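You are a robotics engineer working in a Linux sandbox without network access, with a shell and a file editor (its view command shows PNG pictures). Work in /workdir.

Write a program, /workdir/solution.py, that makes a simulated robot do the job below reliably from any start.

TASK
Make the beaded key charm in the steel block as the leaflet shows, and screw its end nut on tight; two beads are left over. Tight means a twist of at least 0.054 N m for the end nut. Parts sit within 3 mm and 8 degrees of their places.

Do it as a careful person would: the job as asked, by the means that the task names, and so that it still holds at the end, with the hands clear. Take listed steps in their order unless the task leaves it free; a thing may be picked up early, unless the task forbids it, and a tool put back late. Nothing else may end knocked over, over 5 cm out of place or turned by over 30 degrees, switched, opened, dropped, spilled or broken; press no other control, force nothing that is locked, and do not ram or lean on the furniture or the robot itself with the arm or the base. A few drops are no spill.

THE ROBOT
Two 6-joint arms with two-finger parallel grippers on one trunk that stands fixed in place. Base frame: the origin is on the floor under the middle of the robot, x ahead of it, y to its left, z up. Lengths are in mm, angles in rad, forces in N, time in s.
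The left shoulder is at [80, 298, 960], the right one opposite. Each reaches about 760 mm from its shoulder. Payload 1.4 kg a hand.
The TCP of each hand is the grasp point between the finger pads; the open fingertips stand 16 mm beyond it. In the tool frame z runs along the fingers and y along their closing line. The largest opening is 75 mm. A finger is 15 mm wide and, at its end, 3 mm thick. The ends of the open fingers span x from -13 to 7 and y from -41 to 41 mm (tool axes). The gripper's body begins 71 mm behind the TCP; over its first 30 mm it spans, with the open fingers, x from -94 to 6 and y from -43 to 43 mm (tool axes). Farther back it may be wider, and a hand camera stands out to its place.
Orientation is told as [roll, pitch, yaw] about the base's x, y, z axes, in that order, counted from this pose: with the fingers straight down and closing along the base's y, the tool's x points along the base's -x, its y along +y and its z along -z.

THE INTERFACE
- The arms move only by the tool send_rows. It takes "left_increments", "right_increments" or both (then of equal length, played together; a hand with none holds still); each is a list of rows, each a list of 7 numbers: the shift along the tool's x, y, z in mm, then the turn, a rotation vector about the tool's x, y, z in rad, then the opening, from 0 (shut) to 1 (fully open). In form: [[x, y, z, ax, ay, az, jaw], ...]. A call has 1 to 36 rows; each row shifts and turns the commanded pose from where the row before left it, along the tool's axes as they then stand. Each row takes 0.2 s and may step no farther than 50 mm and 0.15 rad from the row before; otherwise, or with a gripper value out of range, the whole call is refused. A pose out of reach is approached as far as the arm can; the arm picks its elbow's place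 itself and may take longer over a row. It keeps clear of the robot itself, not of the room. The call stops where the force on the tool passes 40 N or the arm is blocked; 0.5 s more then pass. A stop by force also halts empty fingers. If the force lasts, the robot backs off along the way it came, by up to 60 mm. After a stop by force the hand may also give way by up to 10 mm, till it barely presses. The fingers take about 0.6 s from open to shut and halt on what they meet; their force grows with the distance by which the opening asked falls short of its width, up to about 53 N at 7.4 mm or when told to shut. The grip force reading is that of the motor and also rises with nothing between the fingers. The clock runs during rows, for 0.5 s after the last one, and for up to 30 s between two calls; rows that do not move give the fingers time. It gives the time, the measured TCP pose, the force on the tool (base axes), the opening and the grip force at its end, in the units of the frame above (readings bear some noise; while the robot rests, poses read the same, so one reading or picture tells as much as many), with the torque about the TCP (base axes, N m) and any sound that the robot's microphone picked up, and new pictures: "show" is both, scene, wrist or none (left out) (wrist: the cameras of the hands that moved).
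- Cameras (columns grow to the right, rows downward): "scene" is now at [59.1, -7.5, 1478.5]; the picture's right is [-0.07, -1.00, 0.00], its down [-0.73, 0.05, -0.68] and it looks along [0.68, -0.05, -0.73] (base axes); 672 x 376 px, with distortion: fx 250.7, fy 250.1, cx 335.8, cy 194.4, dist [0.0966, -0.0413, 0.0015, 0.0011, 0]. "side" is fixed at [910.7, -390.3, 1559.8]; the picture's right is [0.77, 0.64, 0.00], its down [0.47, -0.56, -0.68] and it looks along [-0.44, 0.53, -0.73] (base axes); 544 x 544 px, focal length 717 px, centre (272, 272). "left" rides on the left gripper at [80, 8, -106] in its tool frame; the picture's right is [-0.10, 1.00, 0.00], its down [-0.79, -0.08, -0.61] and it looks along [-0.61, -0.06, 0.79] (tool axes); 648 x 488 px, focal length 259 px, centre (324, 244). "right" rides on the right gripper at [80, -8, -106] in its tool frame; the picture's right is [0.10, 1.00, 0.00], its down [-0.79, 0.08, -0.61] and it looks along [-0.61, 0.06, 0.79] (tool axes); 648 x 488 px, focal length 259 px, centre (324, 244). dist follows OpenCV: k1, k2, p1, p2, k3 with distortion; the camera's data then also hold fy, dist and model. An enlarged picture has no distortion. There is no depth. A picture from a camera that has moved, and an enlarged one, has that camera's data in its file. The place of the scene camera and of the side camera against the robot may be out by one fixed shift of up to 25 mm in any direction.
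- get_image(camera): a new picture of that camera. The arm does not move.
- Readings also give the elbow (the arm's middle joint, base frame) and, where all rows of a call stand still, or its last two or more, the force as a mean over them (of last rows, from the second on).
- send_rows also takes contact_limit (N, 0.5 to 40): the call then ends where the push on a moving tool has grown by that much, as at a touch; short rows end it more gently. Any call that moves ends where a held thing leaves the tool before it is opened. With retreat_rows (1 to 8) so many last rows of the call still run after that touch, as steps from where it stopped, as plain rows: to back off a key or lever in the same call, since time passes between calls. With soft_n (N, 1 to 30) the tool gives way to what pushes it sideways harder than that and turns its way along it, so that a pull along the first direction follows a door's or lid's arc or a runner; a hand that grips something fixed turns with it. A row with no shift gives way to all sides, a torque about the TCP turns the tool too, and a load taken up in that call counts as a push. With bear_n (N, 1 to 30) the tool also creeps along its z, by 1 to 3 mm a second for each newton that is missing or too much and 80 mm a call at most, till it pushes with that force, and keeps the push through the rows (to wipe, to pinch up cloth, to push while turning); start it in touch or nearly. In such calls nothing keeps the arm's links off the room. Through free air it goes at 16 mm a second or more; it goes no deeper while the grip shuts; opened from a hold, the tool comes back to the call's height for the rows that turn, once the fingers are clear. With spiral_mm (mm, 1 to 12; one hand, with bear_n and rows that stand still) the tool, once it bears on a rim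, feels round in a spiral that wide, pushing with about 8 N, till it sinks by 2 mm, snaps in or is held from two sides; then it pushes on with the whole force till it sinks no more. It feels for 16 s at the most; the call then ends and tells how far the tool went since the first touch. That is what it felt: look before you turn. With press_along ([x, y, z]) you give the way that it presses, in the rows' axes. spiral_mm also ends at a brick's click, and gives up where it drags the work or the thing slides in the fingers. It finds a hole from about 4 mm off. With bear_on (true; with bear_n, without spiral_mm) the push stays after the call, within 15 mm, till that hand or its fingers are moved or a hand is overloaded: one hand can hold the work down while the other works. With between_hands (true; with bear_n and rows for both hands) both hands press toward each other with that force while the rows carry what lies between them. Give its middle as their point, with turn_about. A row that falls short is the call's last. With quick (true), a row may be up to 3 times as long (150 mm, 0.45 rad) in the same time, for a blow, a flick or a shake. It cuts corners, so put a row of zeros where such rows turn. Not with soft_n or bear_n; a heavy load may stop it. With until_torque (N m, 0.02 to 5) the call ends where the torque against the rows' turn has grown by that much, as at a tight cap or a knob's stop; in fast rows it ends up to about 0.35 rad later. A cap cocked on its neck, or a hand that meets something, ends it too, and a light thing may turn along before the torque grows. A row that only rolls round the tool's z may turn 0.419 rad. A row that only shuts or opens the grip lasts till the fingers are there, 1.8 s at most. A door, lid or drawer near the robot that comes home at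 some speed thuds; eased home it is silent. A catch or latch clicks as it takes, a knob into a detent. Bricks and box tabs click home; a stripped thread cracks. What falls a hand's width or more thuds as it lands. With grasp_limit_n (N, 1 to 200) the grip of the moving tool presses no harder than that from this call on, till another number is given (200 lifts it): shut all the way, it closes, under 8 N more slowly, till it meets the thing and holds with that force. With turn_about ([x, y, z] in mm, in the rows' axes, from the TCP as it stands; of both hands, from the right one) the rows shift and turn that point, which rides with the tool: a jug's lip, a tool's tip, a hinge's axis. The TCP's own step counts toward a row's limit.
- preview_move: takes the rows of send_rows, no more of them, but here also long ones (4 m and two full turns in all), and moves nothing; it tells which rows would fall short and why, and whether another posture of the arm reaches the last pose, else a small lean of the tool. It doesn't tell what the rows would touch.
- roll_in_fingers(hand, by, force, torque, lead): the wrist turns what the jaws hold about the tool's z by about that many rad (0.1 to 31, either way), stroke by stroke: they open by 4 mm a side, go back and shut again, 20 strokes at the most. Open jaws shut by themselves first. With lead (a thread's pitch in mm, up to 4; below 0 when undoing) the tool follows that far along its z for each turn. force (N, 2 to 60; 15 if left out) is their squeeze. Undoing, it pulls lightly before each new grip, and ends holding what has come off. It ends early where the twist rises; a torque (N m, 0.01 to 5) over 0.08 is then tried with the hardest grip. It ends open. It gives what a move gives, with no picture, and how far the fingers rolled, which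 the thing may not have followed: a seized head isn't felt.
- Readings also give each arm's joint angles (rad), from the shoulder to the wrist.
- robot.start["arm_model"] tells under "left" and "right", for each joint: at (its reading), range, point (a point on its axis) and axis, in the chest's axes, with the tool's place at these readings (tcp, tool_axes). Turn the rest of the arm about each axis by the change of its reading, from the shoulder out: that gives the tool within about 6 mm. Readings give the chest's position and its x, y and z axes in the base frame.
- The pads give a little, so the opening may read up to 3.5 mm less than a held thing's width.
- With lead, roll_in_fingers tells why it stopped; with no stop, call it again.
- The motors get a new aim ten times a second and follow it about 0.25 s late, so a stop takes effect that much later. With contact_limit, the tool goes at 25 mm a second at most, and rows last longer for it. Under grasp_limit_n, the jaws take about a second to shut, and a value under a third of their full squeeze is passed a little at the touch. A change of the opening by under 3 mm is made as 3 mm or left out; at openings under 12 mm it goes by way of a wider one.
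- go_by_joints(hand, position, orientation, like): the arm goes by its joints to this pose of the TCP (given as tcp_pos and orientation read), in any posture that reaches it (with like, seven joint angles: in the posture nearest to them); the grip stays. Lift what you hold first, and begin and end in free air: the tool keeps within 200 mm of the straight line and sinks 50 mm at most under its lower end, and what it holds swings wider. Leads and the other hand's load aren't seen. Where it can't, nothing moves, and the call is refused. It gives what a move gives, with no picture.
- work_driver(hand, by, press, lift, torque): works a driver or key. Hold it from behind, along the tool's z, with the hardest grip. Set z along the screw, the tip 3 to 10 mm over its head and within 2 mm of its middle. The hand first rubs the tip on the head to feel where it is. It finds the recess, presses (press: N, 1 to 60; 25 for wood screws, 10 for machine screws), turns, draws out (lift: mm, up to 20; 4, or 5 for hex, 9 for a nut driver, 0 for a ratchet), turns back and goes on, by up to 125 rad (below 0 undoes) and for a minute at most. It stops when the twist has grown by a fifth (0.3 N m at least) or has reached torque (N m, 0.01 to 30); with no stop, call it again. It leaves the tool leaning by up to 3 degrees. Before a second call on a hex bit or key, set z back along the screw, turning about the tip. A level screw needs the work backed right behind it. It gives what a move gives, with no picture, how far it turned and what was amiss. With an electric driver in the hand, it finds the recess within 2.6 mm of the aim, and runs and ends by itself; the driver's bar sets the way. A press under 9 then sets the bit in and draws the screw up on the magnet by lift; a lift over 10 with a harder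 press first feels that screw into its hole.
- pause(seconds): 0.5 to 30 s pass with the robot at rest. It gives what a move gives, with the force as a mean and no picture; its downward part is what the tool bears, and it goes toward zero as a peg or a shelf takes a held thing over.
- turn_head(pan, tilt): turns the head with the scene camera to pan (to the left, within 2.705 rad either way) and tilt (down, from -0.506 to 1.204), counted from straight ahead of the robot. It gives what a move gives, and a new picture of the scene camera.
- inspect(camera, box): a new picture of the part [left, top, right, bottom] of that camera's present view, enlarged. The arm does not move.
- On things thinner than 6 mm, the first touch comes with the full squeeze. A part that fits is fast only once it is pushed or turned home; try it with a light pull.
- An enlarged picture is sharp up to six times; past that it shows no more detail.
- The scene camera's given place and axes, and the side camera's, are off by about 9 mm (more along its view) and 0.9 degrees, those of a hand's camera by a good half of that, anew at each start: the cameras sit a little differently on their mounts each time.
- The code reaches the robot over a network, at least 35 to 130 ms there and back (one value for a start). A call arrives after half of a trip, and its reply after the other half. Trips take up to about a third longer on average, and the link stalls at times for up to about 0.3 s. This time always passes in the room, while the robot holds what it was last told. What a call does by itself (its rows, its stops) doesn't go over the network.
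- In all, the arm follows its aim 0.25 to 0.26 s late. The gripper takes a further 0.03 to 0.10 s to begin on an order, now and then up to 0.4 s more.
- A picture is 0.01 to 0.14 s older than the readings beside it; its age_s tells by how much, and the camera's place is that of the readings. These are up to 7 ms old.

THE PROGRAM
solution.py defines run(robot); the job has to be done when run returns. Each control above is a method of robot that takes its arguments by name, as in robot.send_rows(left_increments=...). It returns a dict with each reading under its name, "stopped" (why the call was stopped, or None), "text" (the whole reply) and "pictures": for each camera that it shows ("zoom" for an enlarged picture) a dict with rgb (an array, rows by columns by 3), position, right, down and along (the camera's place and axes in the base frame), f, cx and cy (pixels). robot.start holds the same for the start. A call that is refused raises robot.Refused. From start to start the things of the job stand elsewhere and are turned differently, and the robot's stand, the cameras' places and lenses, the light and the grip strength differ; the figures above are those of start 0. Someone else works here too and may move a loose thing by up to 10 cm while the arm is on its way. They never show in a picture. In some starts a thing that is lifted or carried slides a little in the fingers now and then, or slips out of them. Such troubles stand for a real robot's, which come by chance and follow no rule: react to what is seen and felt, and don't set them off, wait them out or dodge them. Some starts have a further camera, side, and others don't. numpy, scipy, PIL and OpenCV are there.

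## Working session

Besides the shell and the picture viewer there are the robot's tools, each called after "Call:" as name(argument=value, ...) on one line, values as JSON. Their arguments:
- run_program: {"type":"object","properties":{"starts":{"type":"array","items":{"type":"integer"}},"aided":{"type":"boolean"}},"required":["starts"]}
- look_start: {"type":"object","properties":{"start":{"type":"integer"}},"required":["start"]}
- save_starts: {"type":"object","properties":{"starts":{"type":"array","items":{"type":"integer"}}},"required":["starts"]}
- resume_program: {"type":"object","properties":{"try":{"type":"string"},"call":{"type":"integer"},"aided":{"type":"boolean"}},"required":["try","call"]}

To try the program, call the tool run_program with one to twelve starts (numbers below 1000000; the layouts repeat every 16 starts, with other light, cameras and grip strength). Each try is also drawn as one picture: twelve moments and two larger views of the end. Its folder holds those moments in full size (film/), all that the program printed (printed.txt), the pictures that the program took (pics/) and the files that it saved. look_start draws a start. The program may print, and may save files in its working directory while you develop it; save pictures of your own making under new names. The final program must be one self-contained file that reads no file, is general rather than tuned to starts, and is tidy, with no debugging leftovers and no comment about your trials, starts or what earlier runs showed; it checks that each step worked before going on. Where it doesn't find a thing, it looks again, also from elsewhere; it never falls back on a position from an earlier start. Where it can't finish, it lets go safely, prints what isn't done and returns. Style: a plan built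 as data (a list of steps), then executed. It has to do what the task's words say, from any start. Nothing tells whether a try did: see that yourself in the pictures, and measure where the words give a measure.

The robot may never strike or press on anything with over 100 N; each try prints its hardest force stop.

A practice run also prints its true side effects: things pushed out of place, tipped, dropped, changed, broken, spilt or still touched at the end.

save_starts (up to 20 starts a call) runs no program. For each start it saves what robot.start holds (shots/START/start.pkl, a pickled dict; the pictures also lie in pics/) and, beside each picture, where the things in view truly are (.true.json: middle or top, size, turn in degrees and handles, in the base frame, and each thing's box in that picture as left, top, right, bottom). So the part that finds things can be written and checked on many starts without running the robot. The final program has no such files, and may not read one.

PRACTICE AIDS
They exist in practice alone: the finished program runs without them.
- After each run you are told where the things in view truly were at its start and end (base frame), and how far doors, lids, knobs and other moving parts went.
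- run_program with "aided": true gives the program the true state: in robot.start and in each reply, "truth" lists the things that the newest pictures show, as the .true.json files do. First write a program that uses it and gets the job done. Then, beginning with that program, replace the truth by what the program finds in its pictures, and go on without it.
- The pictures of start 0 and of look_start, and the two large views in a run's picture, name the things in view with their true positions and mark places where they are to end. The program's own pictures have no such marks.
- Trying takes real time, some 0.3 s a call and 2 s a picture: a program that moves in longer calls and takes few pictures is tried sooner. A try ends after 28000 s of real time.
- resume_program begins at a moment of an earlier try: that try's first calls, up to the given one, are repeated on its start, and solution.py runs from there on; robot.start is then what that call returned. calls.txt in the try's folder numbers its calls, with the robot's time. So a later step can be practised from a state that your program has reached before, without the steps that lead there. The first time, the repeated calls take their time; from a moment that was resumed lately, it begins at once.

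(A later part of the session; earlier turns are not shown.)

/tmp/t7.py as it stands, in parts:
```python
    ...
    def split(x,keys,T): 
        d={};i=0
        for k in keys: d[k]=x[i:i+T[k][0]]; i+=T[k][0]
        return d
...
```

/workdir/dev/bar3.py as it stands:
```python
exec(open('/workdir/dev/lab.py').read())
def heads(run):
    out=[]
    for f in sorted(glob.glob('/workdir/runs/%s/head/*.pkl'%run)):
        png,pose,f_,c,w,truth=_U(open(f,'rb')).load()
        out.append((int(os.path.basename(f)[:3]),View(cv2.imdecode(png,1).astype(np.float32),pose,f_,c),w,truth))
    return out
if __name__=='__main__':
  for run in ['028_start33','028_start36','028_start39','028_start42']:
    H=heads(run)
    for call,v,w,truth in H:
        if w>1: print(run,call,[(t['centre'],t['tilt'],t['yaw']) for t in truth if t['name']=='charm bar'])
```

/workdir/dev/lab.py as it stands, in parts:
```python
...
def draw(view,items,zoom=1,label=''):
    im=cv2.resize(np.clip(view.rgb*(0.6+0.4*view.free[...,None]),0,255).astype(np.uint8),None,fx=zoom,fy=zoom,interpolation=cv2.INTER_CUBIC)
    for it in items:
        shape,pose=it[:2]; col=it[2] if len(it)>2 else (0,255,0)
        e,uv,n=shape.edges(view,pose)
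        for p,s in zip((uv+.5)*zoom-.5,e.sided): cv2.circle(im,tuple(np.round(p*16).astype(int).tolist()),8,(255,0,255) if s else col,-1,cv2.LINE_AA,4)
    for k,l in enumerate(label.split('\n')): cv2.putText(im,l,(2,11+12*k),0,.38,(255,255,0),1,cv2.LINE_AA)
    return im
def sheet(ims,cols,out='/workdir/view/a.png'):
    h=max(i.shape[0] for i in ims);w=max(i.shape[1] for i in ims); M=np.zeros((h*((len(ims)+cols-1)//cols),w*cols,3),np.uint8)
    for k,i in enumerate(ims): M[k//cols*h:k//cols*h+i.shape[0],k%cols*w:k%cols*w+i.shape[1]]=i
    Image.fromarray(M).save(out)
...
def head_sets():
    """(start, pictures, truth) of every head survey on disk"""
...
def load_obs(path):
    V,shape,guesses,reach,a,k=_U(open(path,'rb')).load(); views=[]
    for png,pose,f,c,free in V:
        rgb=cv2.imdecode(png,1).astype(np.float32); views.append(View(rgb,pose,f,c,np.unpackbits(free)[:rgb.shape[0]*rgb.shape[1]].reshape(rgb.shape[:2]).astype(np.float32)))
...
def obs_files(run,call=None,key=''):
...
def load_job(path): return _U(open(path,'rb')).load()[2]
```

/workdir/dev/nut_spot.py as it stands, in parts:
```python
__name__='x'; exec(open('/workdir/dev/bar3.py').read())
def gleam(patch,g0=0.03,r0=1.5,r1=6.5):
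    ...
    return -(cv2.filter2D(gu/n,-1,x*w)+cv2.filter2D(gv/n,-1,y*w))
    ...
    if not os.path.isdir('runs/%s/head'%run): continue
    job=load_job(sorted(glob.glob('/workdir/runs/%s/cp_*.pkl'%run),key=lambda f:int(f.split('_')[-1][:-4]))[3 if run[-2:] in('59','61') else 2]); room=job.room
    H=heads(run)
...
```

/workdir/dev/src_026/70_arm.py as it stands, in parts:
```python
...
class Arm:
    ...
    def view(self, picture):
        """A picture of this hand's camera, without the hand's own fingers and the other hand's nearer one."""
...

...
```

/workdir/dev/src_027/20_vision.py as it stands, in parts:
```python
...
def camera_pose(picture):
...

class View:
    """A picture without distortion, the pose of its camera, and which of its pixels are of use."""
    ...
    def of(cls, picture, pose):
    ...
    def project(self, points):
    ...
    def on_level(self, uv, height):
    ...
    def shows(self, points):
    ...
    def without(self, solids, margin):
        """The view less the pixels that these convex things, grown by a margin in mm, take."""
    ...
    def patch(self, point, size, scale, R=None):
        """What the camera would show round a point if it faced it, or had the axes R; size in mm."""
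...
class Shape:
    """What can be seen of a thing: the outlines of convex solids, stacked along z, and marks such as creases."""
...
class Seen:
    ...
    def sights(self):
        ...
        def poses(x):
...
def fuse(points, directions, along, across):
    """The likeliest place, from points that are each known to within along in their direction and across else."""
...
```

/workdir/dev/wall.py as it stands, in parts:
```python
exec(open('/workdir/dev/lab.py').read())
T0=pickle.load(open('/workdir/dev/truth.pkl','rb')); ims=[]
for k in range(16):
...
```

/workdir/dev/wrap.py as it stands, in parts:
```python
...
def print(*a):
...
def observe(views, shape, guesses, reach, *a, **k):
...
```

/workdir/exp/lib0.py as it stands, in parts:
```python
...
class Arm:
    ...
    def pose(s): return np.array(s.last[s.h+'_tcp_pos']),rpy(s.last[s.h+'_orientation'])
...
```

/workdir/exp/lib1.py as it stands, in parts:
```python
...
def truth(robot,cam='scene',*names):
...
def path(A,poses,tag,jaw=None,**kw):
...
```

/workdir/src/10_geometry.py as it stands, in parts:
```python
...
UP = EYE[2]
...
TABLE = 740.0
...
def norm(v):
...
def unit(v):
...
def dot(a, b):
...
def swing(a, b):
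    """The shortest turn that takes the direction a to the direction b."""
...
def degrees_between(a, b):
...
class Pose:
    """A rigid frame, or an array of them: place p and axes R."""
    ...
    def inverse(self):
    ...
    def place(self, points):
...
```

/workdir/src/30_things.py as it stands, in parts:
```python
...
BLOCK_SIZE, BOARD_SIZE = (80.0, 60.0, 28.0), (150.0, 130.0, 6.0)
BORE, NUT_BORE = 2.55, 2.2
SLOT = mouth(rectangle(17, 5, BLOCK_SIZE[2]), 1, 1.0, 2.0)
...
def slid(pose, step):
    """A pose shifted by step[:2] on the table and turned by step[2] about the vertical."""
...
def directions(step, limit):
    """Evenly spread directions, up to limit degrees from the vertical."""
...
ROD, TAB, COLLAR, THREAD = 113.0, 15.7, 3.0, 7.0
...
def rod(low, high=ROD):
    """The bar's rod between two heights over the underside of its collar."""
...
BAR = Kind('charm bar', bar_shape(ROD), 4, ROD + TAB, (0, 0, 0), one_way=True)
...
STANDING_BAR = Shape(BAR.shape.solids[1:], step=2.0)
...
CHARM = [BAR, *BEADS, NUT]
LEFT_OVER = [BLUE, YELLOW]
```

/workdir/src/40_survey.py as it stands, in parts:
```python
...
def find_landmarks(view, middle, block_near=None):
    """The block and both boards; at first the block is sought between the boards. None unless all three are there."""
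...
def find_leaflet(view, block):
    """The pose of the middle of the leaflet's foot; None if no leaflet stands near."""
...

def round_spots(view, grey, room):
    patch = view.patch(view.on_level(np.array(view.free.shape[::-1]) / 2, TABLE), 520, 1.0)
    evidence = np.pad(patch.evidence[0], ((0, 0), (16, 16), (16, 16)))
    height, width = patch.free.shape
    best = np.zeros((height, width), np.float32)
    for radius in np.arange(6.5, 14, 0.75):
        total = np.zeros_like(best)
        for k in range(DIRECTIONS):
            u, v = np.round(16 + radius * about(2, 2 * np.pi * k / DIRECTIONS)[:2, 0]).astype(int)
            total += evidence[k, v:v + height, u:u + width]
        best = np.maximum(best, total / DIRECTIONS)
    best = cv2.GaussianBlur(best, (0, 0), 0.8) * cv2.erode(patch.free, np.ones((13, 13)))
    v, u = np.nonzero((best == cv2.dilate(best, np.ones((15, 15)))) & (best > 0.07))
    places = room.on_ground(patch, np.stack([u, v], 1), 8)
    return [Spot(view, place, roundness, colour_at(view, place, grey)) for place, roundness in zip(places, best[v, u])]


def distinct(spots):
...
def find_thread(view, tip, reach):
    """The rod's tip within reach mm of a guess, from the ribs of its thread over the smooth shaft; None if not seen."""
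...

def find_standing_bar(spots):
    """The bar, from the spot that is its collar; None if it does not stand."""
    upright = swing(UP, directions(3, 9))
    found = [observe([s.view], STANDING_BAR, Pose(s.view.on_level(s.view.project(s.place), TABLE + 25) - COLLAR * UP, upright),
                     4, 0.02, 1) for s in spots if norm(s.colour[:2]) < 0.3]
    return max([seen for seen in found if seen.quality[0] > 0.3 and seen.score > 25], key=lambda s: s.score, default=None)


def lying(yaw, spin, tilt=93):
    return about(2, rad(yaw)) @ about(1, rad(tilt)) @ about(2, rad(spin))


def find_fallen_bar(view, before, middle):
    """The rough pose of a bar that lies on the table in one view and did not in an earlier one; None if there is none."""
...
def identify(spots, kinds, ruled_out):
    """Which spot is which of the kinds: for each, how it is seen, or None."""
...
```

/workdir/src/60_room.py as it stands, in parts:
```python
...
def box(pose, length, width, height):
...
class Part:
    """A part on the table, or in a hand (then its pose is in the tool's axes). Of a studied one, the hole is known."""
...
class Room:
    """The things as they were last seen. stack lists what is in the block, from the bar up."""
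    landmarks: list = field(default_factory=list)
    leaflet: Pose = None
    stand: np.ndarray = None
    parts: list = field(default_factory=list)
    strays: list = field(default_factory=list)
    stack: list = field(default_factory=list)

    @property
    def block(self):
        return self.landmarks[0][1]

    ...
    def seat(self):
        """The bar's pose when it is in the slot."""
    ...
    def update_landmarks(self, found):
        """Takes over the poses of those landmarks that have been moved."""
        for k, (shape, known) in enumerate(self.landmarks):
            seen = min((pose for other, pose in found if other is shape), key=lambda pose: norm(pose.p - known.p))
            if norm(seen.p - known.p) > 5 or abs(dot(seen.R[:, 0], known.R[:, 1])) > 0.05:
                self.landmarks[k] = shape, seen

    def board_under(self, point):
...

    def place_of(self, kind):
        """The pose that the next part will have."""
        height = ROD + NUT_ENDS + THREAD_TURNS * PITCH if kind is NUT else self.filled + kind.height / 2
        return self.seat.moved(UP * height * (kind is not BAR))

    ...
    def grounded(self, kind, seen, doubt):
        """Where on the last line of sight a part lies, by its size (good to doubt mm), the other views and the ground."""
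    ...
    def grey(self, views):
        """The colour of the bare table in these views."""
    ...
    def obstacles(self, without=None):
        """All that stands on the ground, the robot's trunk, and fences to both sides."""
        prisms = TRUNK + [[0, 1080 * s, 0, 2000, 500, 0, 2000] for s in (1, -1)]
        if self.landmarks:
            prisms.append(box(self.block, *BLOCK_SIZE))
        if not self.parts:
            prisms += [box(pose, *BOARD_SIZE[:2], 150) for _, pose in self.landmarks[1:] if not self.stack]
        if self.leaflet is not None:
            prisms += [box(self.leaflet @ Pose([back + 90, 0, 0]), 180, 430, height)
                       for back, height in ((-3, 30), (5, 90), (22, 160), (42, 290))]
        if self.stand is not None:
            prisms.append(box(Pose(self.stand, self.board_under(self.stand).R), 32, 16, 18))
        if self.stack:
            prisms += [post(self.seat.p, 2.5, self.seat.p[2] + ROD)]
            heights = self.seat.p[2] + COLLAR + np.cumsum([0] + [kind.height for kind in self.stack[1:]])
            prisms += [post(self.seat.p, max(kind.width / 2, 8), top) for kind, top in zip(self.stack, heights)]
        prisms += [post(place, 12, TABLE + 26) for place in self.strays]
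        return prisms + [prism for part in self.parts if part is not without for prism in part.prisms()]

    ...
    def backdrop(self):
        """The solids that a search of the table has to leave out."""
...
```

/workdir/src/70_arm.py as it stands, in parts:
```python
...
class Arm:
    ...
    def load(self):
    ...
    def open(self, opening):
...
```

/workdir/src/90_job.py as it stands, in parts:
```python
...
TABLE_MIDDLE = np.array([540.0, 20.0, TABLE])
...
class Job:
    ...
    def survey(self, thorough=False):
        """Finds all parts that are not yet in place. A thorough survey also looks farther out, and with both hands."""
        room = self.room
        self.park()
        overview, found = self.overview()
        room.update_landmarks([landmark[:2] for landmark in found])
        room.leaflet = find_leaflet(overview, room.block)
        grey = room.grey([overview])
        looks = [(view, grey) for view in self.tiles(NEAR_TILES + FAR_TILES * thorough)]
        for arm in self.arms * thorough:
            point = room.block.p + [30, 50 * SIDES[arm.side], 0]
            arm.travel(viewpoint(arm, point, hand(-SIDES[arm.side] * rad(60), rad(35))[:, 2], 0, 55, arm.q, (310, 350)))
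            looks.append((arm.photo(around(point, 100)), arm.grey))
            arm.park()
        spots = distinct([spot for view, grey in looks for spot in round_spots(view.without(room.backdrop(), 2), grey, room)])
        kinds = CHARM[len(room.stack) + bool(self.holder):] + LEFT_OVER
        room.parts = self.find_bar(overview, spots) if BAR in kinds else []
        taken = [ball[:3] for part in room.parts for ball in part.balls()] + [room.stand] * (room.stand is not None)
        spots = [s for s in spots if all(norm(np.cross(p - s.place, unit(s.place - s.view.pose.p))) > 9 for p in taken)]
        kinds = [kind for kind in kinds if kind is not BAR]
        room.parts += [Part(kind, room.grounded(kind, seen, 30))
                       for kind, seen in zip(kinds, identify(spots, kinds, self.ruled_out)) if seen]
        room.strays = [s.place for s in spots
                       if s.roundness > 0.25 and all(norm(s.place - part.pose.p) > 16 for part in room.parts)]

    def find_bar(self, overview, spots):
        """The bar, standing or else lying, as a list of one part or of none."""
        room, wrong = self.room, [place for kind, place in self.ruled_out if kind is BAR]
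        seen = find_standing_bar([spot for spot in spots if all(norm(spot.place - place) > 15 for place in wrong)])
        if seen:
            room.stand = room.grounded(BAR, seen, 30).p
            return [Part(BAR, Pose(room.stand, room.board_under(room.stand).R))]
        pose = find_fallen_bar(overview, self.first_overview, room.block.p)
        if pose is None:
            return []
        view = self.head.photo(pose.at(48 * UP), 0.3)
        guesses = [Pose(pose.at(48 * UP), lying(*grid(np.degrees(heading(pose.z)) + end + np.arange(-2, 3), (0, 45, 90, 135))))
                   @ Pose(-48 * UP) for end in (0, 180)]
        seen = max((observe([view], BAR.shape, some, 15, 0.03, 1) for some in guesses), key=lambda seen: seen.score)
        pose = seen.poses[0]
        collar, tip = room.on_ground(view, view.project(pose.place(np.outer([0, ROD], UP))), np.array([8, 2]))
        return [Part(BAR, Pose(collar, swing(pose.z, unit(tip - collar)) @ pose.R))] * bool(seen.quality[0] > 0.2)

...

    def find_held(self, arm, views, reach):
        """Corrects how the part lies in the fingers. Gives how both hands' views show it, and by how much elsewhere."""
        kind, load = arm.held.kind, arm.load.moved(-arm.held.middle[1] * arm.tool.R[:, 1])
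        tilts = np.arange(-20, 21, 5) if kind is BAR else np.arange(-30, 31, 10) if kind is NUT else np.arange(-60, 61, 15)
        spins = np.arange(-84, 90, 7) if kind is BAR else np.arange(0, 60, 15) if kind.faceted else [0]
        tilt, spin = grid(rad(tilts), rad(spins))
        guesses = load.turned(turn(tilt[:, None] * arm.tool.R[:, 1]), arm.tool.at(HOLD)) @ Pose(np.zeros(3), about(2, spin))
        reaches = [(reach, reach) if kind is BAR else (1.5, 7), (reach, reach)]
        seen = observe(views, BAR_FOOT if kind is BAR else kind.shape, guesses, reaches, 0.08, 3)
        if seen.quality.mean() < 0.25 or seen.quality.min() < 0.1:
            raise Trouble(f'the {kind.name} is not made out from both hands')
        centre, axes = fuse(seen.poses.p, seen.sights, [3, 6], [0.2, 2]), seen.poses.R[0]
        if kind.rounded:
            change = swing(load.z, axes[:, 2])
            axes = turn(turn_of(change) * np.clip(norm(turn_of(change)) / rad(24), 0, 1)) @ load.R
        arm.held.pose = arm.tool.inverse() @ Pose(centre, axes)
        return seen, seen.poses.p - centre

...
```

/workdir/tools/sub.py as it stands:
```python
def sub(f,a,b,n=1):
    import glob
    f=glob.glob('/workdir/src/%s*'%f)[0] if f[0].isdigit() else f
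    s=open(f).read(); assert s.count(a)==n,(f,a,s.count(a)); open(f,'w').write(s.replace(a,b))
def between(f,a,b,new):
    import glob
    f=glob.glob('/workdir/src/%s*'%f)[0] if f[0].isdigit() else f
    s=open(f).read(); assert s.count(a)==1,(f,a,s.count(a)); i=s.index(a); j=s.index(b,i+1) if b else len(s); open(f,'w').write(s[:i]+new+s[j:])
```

View /workdir/view/a.png

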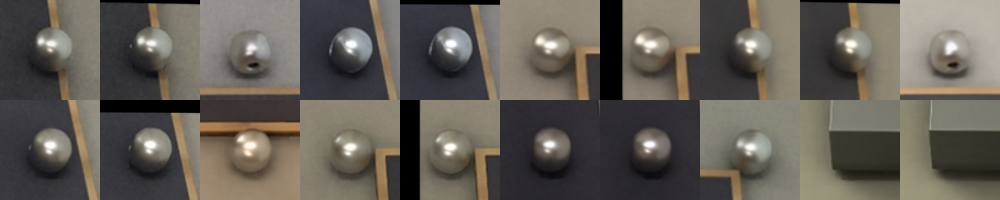

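```bash
cd /workdir && cat > /tmp/e.py <<'E'
exec(open('tools/sub.py').read())
sub('40','''def round_spots(view, grey, room):
''','''def gleam(view):
    """How evenly the picture, at a pixel to the mm, brightens toward each pixel: near 1 on a shiny ball, 0.5 on a line."""
    du, dv, level = view.slopes
    slope = np.stack([du[..., 0], dv[..., 0]], -1) / level[..., None]
    slope /= norm(slope)[..., None] + 0.03
    v, u = np.mgrid[-7:8, -7:8]
    distance = np.hypot(u, v)
    weight = ((distance > 1.5) & (distance < 6.5)) / np.maximum(distance, 1) ** 2
    return -sum(cv2.filter2D(slope[..., k], -1, way * weight) for k, way in enumerate((u, v))) / (weight * distance).sum()


def round_spots(view, grey, room):
''')
sub('40','''    best = cv2.GaussianBlur(best, (0, 0), 0.8) * cv2.erode''','''    best += np.maximum(cv2.dilate(gleam(patch), np.ones((7, 7))) - 0.5, 0)
    best = cv2.GaussianBlur(best, (0, 0), 0.8) * cv2.erode''')
E
python /tmp/e.py; cat > dev/survey_test.py <<'E'
__name__='x'; exec(open('/workdir/dev/bar3.py').read())
T0=pickle.load(open('/workdir/dev/truth.pkl','rb'))
def report(name,views,grey,room,truth):
    spots = distinct([spot for view in views for spot in round_spots(view.without(room.backdrop(), 2), grey, room)])
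    bar=find_standing_bar(spots); out=[]
    if bar: 
        p=room.grounded(BAR,bar,30).p; taken=[p+z*UP for z in range(-8,114,12)]
        spots = [s for s in spots if all(norm(np.cross(p - s.place, unit(s.place - s.view.pose.p))) > 9 for p in taken)]
    kinds=CHARM[1:]+LEFT_OVER; R=identify(spots,kinds,[])
    errs=[]
    for k,seen in zip(kinds,R):
        c=[np.array(t['centre']) for t in truth if t['name']==k.name]
        errs.append(None if seen is None else min([room.grounded(k,seen,30).p-x for x in c],key=norm) if c else np.nan*UP)
    m=np.nanmedian([e for e in errs if e is not None],0)
    ns=min(spots,key=lambda s:norm(s.place-R[7].poses.p[0])) if R[7] else None
    used=[s for s in spots if any(r and norm(np.cross(r.poses.p[0]-s.place,r.sights[0]))<8 for r in R)]
    print(name,'bar',bar is not None,[None if e is None else -1 if np.isnan(e[0]) else int(norm(e-m)) for e in errs],'nut r%.2f q%.2f'%(ns.roundness,R[7].quality[0]) if ns else None,'rest',[round(float(s.roundness),2) for s in spots if not any(s is u for u in used)][:5])
for run in sorted(os.listdir('runs')):
    if not os.path.isdir('runs/%s/head'%run): continue
    cps=sorted(glob.glob('/workdir/runs/%s/cp_*.pkl'%run),key=lambda f:int(f.split('_')[-1][:-4]))
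    room=next(r for r in (load_job(c).room for c in cps) if r.parts); H=heads(run); ov=[(c,v) for c,v,w,t in H if c>=20 and w>1][0]
    report(run,[v for c,v,w,t in H if ov[0]<c<=ov[0]+6],room.grey([ov[1]]),room,T0[int(run.split('start')[1])%16]+H[0][3])
for k,P,T in head_sets()[:5]:
    v=View.of(P[0],camera_pose(P[0])); room=Room([x[:2] for x in find_landmarks(v,TABLE_MIDDLE)]); room.leaflet=find_leaflet(v,room.block)
    report(k,[View.of(p,camera_pose(p)) for p in P[1:]],room.grey([v]),room,T)
E
python dev/survey_test.py
```

```text
028_start33 bar True [0, 0, 1, 1, 0, 0, 1, 2, -1, 1] nut r0.34 q0.40 rest [0.19, 0.18, 0.16]
028_start36 bar True [1, 0, 2, 0, 2, 1, 3, 3, 0, 3] nut r0.39 q0.48 rest [0.16, 0.15, 0.07]
028_start39 bar True [0, 0, 0, 0, 1, 0, 1, 1, 0, 1] nut r0.66 q0.68 rest [0.16, 0.15]
028_start42 bar True [2, 1, 1, 0, 1, 0, 0, 2, 0, 1] nut r0.33 q0.47 rest [0.16, 0.16, 0.08, 0.07]
029_start49 bar True [0, 0, 1, 1, 0, 0, 1, 1, -1, 1] nut r0.40 q0.35 rest [0.23, 0.16, 0.13]
029_start52 bar True [1, 0, 2, 0, 2, 1, 3, 2, 0, 2] nut r0.36 q0.57 rest [0.16, 0.15, 0.07]
029_start55 bar True [4, 0, 2, 0, 2, 1, 1, 3, 0, 3] nut r0.73 q0.62 rest [0.14, 0.14]
029_start56 bar True [1, 0, 1, 0, 0, 1, 0, 1, 0, 1] nut r0.53 q0.52 rest [0.15, 0.15]
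029_start58 bar True [0, 1, 0, 0, 1, 0, 1, 1, 0, 1] nut r0.48 q0.52 rest [0.15, 0.15, 0.07]
029_start59 bar True [0, 1, 1, 0, 1, 1, 2, 4, 0, 2] nut r0.73 q0.59 rest [0.15, 0.14, 0.1, 0.09, 0.08]
029_start61 bar True [1, 0, 0, 0, 0, 0, 0, 2, 0, 1] nut r0.34 q0.37 rest [0.15, 0.14, 0.08]
029_start62 bar False [2, 1, 1, 1, 2, 4, 2, 3, -1, 2] nut r0.33 q0.29 rest [0.17, 0.16, 0.16, 0.14, 0.09]
3 bar True [7, 2, 6, 0, 8, 3, 3, 9, 3, 7] nut r0.17 q0.60 rest [0.15, 0.15, 0.08]
11 bar True [6, 2, 4, 0, 5, 4, 2, 9, 2, 5] nut r0.70 q0.58 rest [0.15, 0.15, 0.09, 0.07]
12 bar True [2, 0, 2, 0, 0, 1, 0, 3, 0, 2] nut r0.53 q0.48 rest [0.14, 0.13, 0.07, 0.07]
5 bar True [13, 3, 10, 3, 8, 7, 4, 9, 1, 12] nut r0.54 q0.46 rest [0.15, 0.15, 0.08]
6 bar True [3, 3, 8, 0, 7, 6, 17, 9, 2, 13] nut r0.44 q0.39 rest [0.26, 0.14, 0.12]
```

```bash
cd /workdir && cat > /tmp/a.py <<'E'
__name__='x'; exec(open('/workdir/dev/bar3.py').read())
ims=[]
for run in sorted(os.listdir('runs')):
    if not os.path.isdir('runs/%s/head'%run): continue
    cps=sorted(glob.glob('/workdir/runs/%s/cp_*.pkl'%run),key=lambda f:int(f.split('_')[-1][:-4]))
    room=next(r for r in (load_job(c).room for c in cps) if r.parts); H=heads(run); ov=[(c,v) for c,v,w,t in H if c>=20 and w>1][0]; grey=room.grey([ov[1]])
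    views=[v for c,v,w,t in H if ov[0]<c<=ov[0]+6]
    sp=[spot for view in views for spot in round_spots(view.without(room.backdrop(), 2), grey, room)]; D=distinct(sp)
    print(run,room.parts[0].kind.name,end=' ')
    upright = swing(UP, directions(3, 9))
    for s in sp:
        c=s.view.on_level(s.view.project(s.place), TABLE + 25)
        if norm(c-room.stand)<20:
            o=observe([s.view], STANDING_BAR, Pose(c - COLLAR * UP, upright), 4, 0.02, 1)
            print('*' if any(s is d for d in D) else '',(c-room.stand)[:2].round(),'r%.2f c%.2f q%.2f s%.0f'%(s.roundness,norm(s.colour[:2]),o.quality[0],o.score),end='; ')
    print()
    ims.append(cv2.resize([v for v in views if v.shows(room.stand)[0]][0].patch(room.stand,60,3).rgb.astype(np.uint8),(160,160)))
sheet(ims,6)
E
python /tmp/a.py
```

```text
028_start33 charm bar  [-7. 11.] r0.15 c0.25 q0.34 s28;  [-8. -1.] r0.19 c0.03 q0.70 s104; * [-7. 12.] r0.19 c0.26 q0.28 s17; * [-7. -1.] r0.19 c0.01 q0.67 s98; 
028_start36 charm bar  [1. 2.] r0.32 c0.03 q0.68 s88; * [1. 2.] r0.35 c0.03 q0.69 s89; 
028_start39 charm bar  [0. 1.] r0.34 c0.05 q0.64 s93; * [-0.  2.] r0.38 c0.05 q0.65 s95; 
028_start42 charm bar  [1. 2.] r0.32 c0.04 q0.67 s87; * [0. 2.] r0.35 c0.04 q0.69 s90; 
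029_start49 charm bar  [-5. 10.] r0.20 c0.25 q0.31 s22;  [-6. -2.] r0.18 c0.03 q0.69 s98; * [-1. -1.] r0.18 c0.05 q0.68 s96; * [-5. 11.] r0.23 c0.27 q0.25 s10; 
029_start52 charm bar  [1. 1.] r0.34 c0.04 q0.68 s88; * [0. 2.] r0.36 c0.03 q0.69 s89; 
029_start55 charm bar  [-2.  2.] r0.31 c0.02 q0.65 s87;  [-8. 12.] r0.24 c0.27 q0.26 s12; * [-2.  2.] r0.35 c0.02 q0.64 s86; 
029_start56 charm bar * [-0.  2.] r0.39 c0.04 q0.63 s76;  [-0.  1.] r0.38 c0.05 q0.60 s79; 
029_start58 charm bar  [-0.  1.] r0.41 c0.04 q0.69 s89; * [0. 1.] r0.44 c0.04 q0.69 s89; 
029_start59 charm bar * [-1.  2.] r0.23 c0.01 q0.69 s92;  [-0.  0.] r0.21 c0.01 q0.68 s96; 
029_start61 charm bar  [-0.  2.] r0.29 c0.03 q0.68 s85; * [-0.  2.] r0.30 c0.03 q0.70 s83; 
029_start62 charm bar  [2. 8.] r0.15 c0.19 q0.26 s11;  [-1. -2.] r0.09 c0.10 q0.56 s81;  [ 8. -1.] r0.09 c0.02 q0.66 s97; * [2. 8.] r0.17 c0.21 q0.26 s11;  [-2. -2.] r0.08 c0.15 q0.58 s78; 
```

View /workdir/view/a.png

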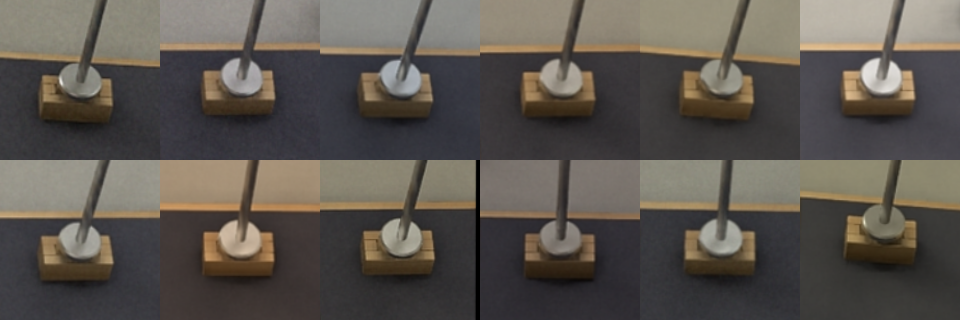

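```bash
cd /workdir && python - <<'E'
import pickle,numpy as np
T0=pickle.load(open('dev/truth.pkl','rb'))
for k in range(16):
    b=[t for t in T0[k] if t['name']=='bar board']; c=[t for t in T0[k] if t['name']=='charm bar']
    if b and c:
        a=np.radians(b[0]['yaw']); d=np.array(c[0]['centre'])-b[0]['centre']; print(k,np.round([d[0]*np.cos(a)+d[1]*np.sin(a),-d[0]*np.sin(a)+d[1]*np.cos(a)]),end=' ')
E
cat > /tmp/e.py <<'E'
exec(open('tools/sub.py').read())
between('40','def find_standing_bar(','def lying(','''def find_standing_bar(views, boards):
    """The pose of the bar if it is in the stand, which is on one of the boards, toward one end or the other; else None."""
    upright = swing(UP, directions(3, 9))
    stands = [board @ Pose(STAND * [end, end, 1]) for board in boards for end in (1, -1)]
    found = [(observe([view], STANDING_BAR, Pose(stand.p, upright), 7, 0.02, 1), stand)
             for stand in stands for view in views if view.shows([stand.p, stand.p + 50 * UP]).all()]
    seen, stand = max(found, key=lambda option: option[0].score, default=(None, None))
    DBG.append(sorted([(int(s.score),round(float(s.quality[0]),2)) for s,_ in found])[::-1][:4])
    return stand if seen and seen.quality[0] > 0.35 and seen.score > 35 else None


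''')
sub('30','BORE, NUT_BORE =','STAND = np.array([-40.0, 37.0, 22.0])\nBORE, NUT_BORE =')
E
python /tmp/e.py; cat > /tmp/a.py <<'E'
__name__='x'; exec(open('/workdir/dev/bar3.py').read())
for run in sorted(os.listdir('runs')):
    if not os.path.isdir('runs/%s/head'%run): continue
    cps=sorted(glob.glob('/workdir/runs/%s/cp_*.pkl'%run),key=lambda f:int(f.split('_')[-1][:-4]))
    room=next(r for r in (load_job(c).room for c in cps) if r.parts); H=heads(run); ov=[(c,v) for c,v,w,t in H if c>=20 and w>1][0]
    views=[v for c,v,w,t in H if ov[0]<c<=ov[0]+6]; DBG=[]; t0=time.time()
    s=find_standing_bar(views,[p for _,p in room.landmarks[1:]]); print(run,s.p-room.stand,DBG,'%.1f'%(time.time()-t0))
E
python /tmp/a.py
```

```text
0 [-40.  35.] 2 [-41.  35.] 3 [-40.  35.] 4 [-40.  35.] 5 [-40.  35.] 6 [-40.  35.] 7 [-40.  35.] 8 [-40.  35.] 9 [-40.  35.] 10 [-40.  35.] 12 [-40.  35.] 13 [-40.  35.] 15 [-39.  36.] 028_start33 [-1.86  0.34  0.03] [[(101, 0.7), (100, 0.68), (-6, 0.16), (-13, 0.12)]] 0.9
028_start36 [-0.06 -0.3  -0.04] [[(88, 0.68), (88, 0.68), (-2, 0.15), (-10, 0.11)]] 0.7
028_start39 [-0.62 -0.05 -0.42] [[(99, 0.72), (94, 0.69), (-9, 0.13), (-10, 0.11)]] 0.8
028_start42 [-0.39 -0.36 -0.04] [[(90, 0.69), (86, 0.67), (-6, 0.05), (-11, 0.06)]] 1.0
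029_start49 [-0.37 -0.16  0.14] [[(100, 0.7), (97, 0.69), (-7, 0.16), (-14, 0.12)]] 0.8
029_start52 [-0.1  -0.23  0.03] [[(88, 0.68), (88, 0.68), (-7, 0.11), (-14, 0.1)]] 0.7
029_start55 [-1.98  0.41  0.04] [[(91, 0.67), (85, 0.64), (-8, 0.14), (-9, 0.13)]] 1.0
029_start56 [-0.82  0.06 -0.09] [[(80, 0.59), (75, 0.63), (-7, 0.06), (-13, 0.11)]] 0.7
029_start58 [-0.27 -0.21  0.13] [[(88, 0.69), (88, 0.69), (-3, 0.04), (-7, 0.08)]] 0.9
029_start59 [-0.53  0.07  0.13] [[(95, 0.71), (92, 0.67), (-8, 0.13), (-14, 0.06)]] 0.8
029_start61 [-0.33  0.05  0.13] [[(86, 0.69), (84, 0.68), (-9, 0.11), (-9, 0.09)]] 0.8
029_start62 [ 7.28 -1.72 -0.21] [[(102, 0.66), (102, 0.65), (-13, 0.11), (-15, 0.11)]] 0.8
```

```bash
cd /workdir && cat > /tmp/e.py <<'E'
exec(open('tools/sub.py').read())
sub('40','''    DBG.append(sorted([(int(s.score),round(float(s.quality[0]),2)) for s,_ in found])[::-1][:4])
''','')
between('90','    def find_bar(self','        pose = find_fallen_bar(','''    def find_bar(self, overview, tiles):
        """The bar, standing or else lying, as a list of one part or of none."""
        room = self.room
        pose = find_standing_bar(tiles, [board for _, board in room.landmarks[1:]])
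        if pose is not None:
            room.stand = pose
            return [Part(BAR, pose)]
''')
sub('90','self.find_bar(overview, spots)','self.find_bar(overview, [view for view, _ in looks])')
sub('90','''+ [room.stand] * (room.stand is not None)
''','''+ ([room.stand.p] if room.stand is not None else [])
''')
sub('60','    stand: np.ndarray = None','    stand: Pose = None')
sub('60','box(Pose(self.stand, self.board_under(self.stand).R), 32, 16, 18)','box(self.stand, 32, 16, 18)')
between('60','''                self.landmarks[k] = shape, seen
''','    def place_of(','''                seen = slid(seen, [0, 0, np.pi * (dot(seen.R[:, 0], known.R[:, 0]) < 0)])
                if self.stand is not None and norm(self.stand.p - known.p) < 70:
                    self.stand = seen @ known.inverse() @ self.stand
                self.landmarks[k] = shape, seen

''')
E
python /tmp/e.py; cat > /tmp/a.py <<'E'
exec(open('/workdir/dev/lab.py').read())
room=load_job('runs/029_start62/cp_463.pkl').room; ims=[]
for c in (467,470):
    V,shape,g,reach,a,k=load_obs(obs_files('029_start62',c,'find_held')[0]); s=observe(V,shape,g,reach,*a,**k)
    centre=fuse(s.poses.p, s.sights, [3, 6], [0.2, 2]); tgt=room.seat.p+[3.4,-1.8,115]
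    for v,p in zip(V,s.poses):
        off=p.p-centre; pv=v.patch(tgt+off,70,4.5); print(c,off,90-degrees_between(tgt-v.pose.p,-UP),norm(tgt-v.pose.p),find_thread(v.without([p.place(shape.points)],0.5),tgt+off,10)-(tgt+off) if find_thread(v.without([p.place(shape.points)],0.5),tgt+off,10) is not None else None)
        ims.append(draw(pv,[(shape,p),(Shape([rod(-20,0)]),Pose(tgt+off))],1,str(c)))
sheet(ims,4)
E
python /tmp/a.py
```

```text
467 [-0.78  1.58  0.85] 31.79955441697284 163.92834364142234 [-0.12 -0.06  0.  ]
467 [ 1.97  0.26 -0.23] 9.213115873231857 238.22912843346649 [ 0.15 -0.   -0.15]
470 [-0.85  1.78  1.02] 32.72323857728878 159.95610131654036 [2.6  1.23 9.81]
470 [-1.05  1.04 -3.05] 9.213115873231857 238.22912843346649 [ 3.06 -0.05  2.43]
```

View /workdir/view/a.png

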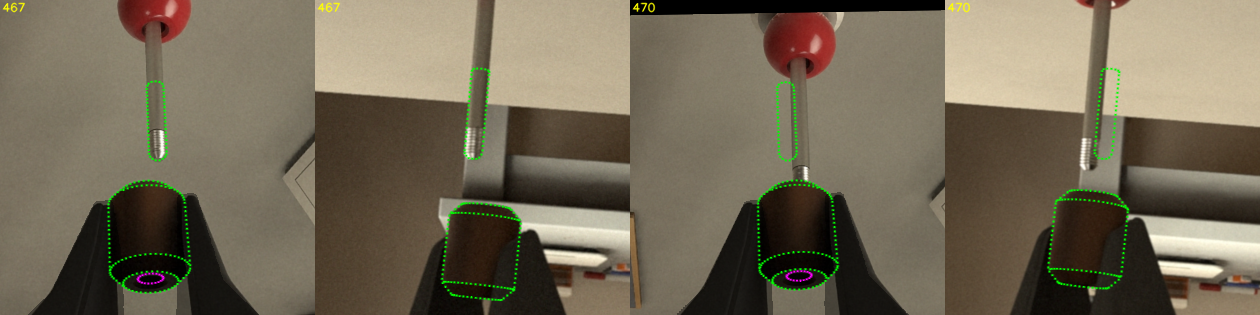

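```bash
cd /workdir; wc -l src/*.py
```

```text
   213 src/10_geometry.py
   343 src/20_vision.py
   120 src/30_things.py
   174 src/40_survey.py
    86 src/50_calibration.py
   201 src/60_room.py
   312 src/70_arm.py
   253 src/80_plan.py
   449 src/90_job.py
    58 src/95_run.py
  2209 total
```

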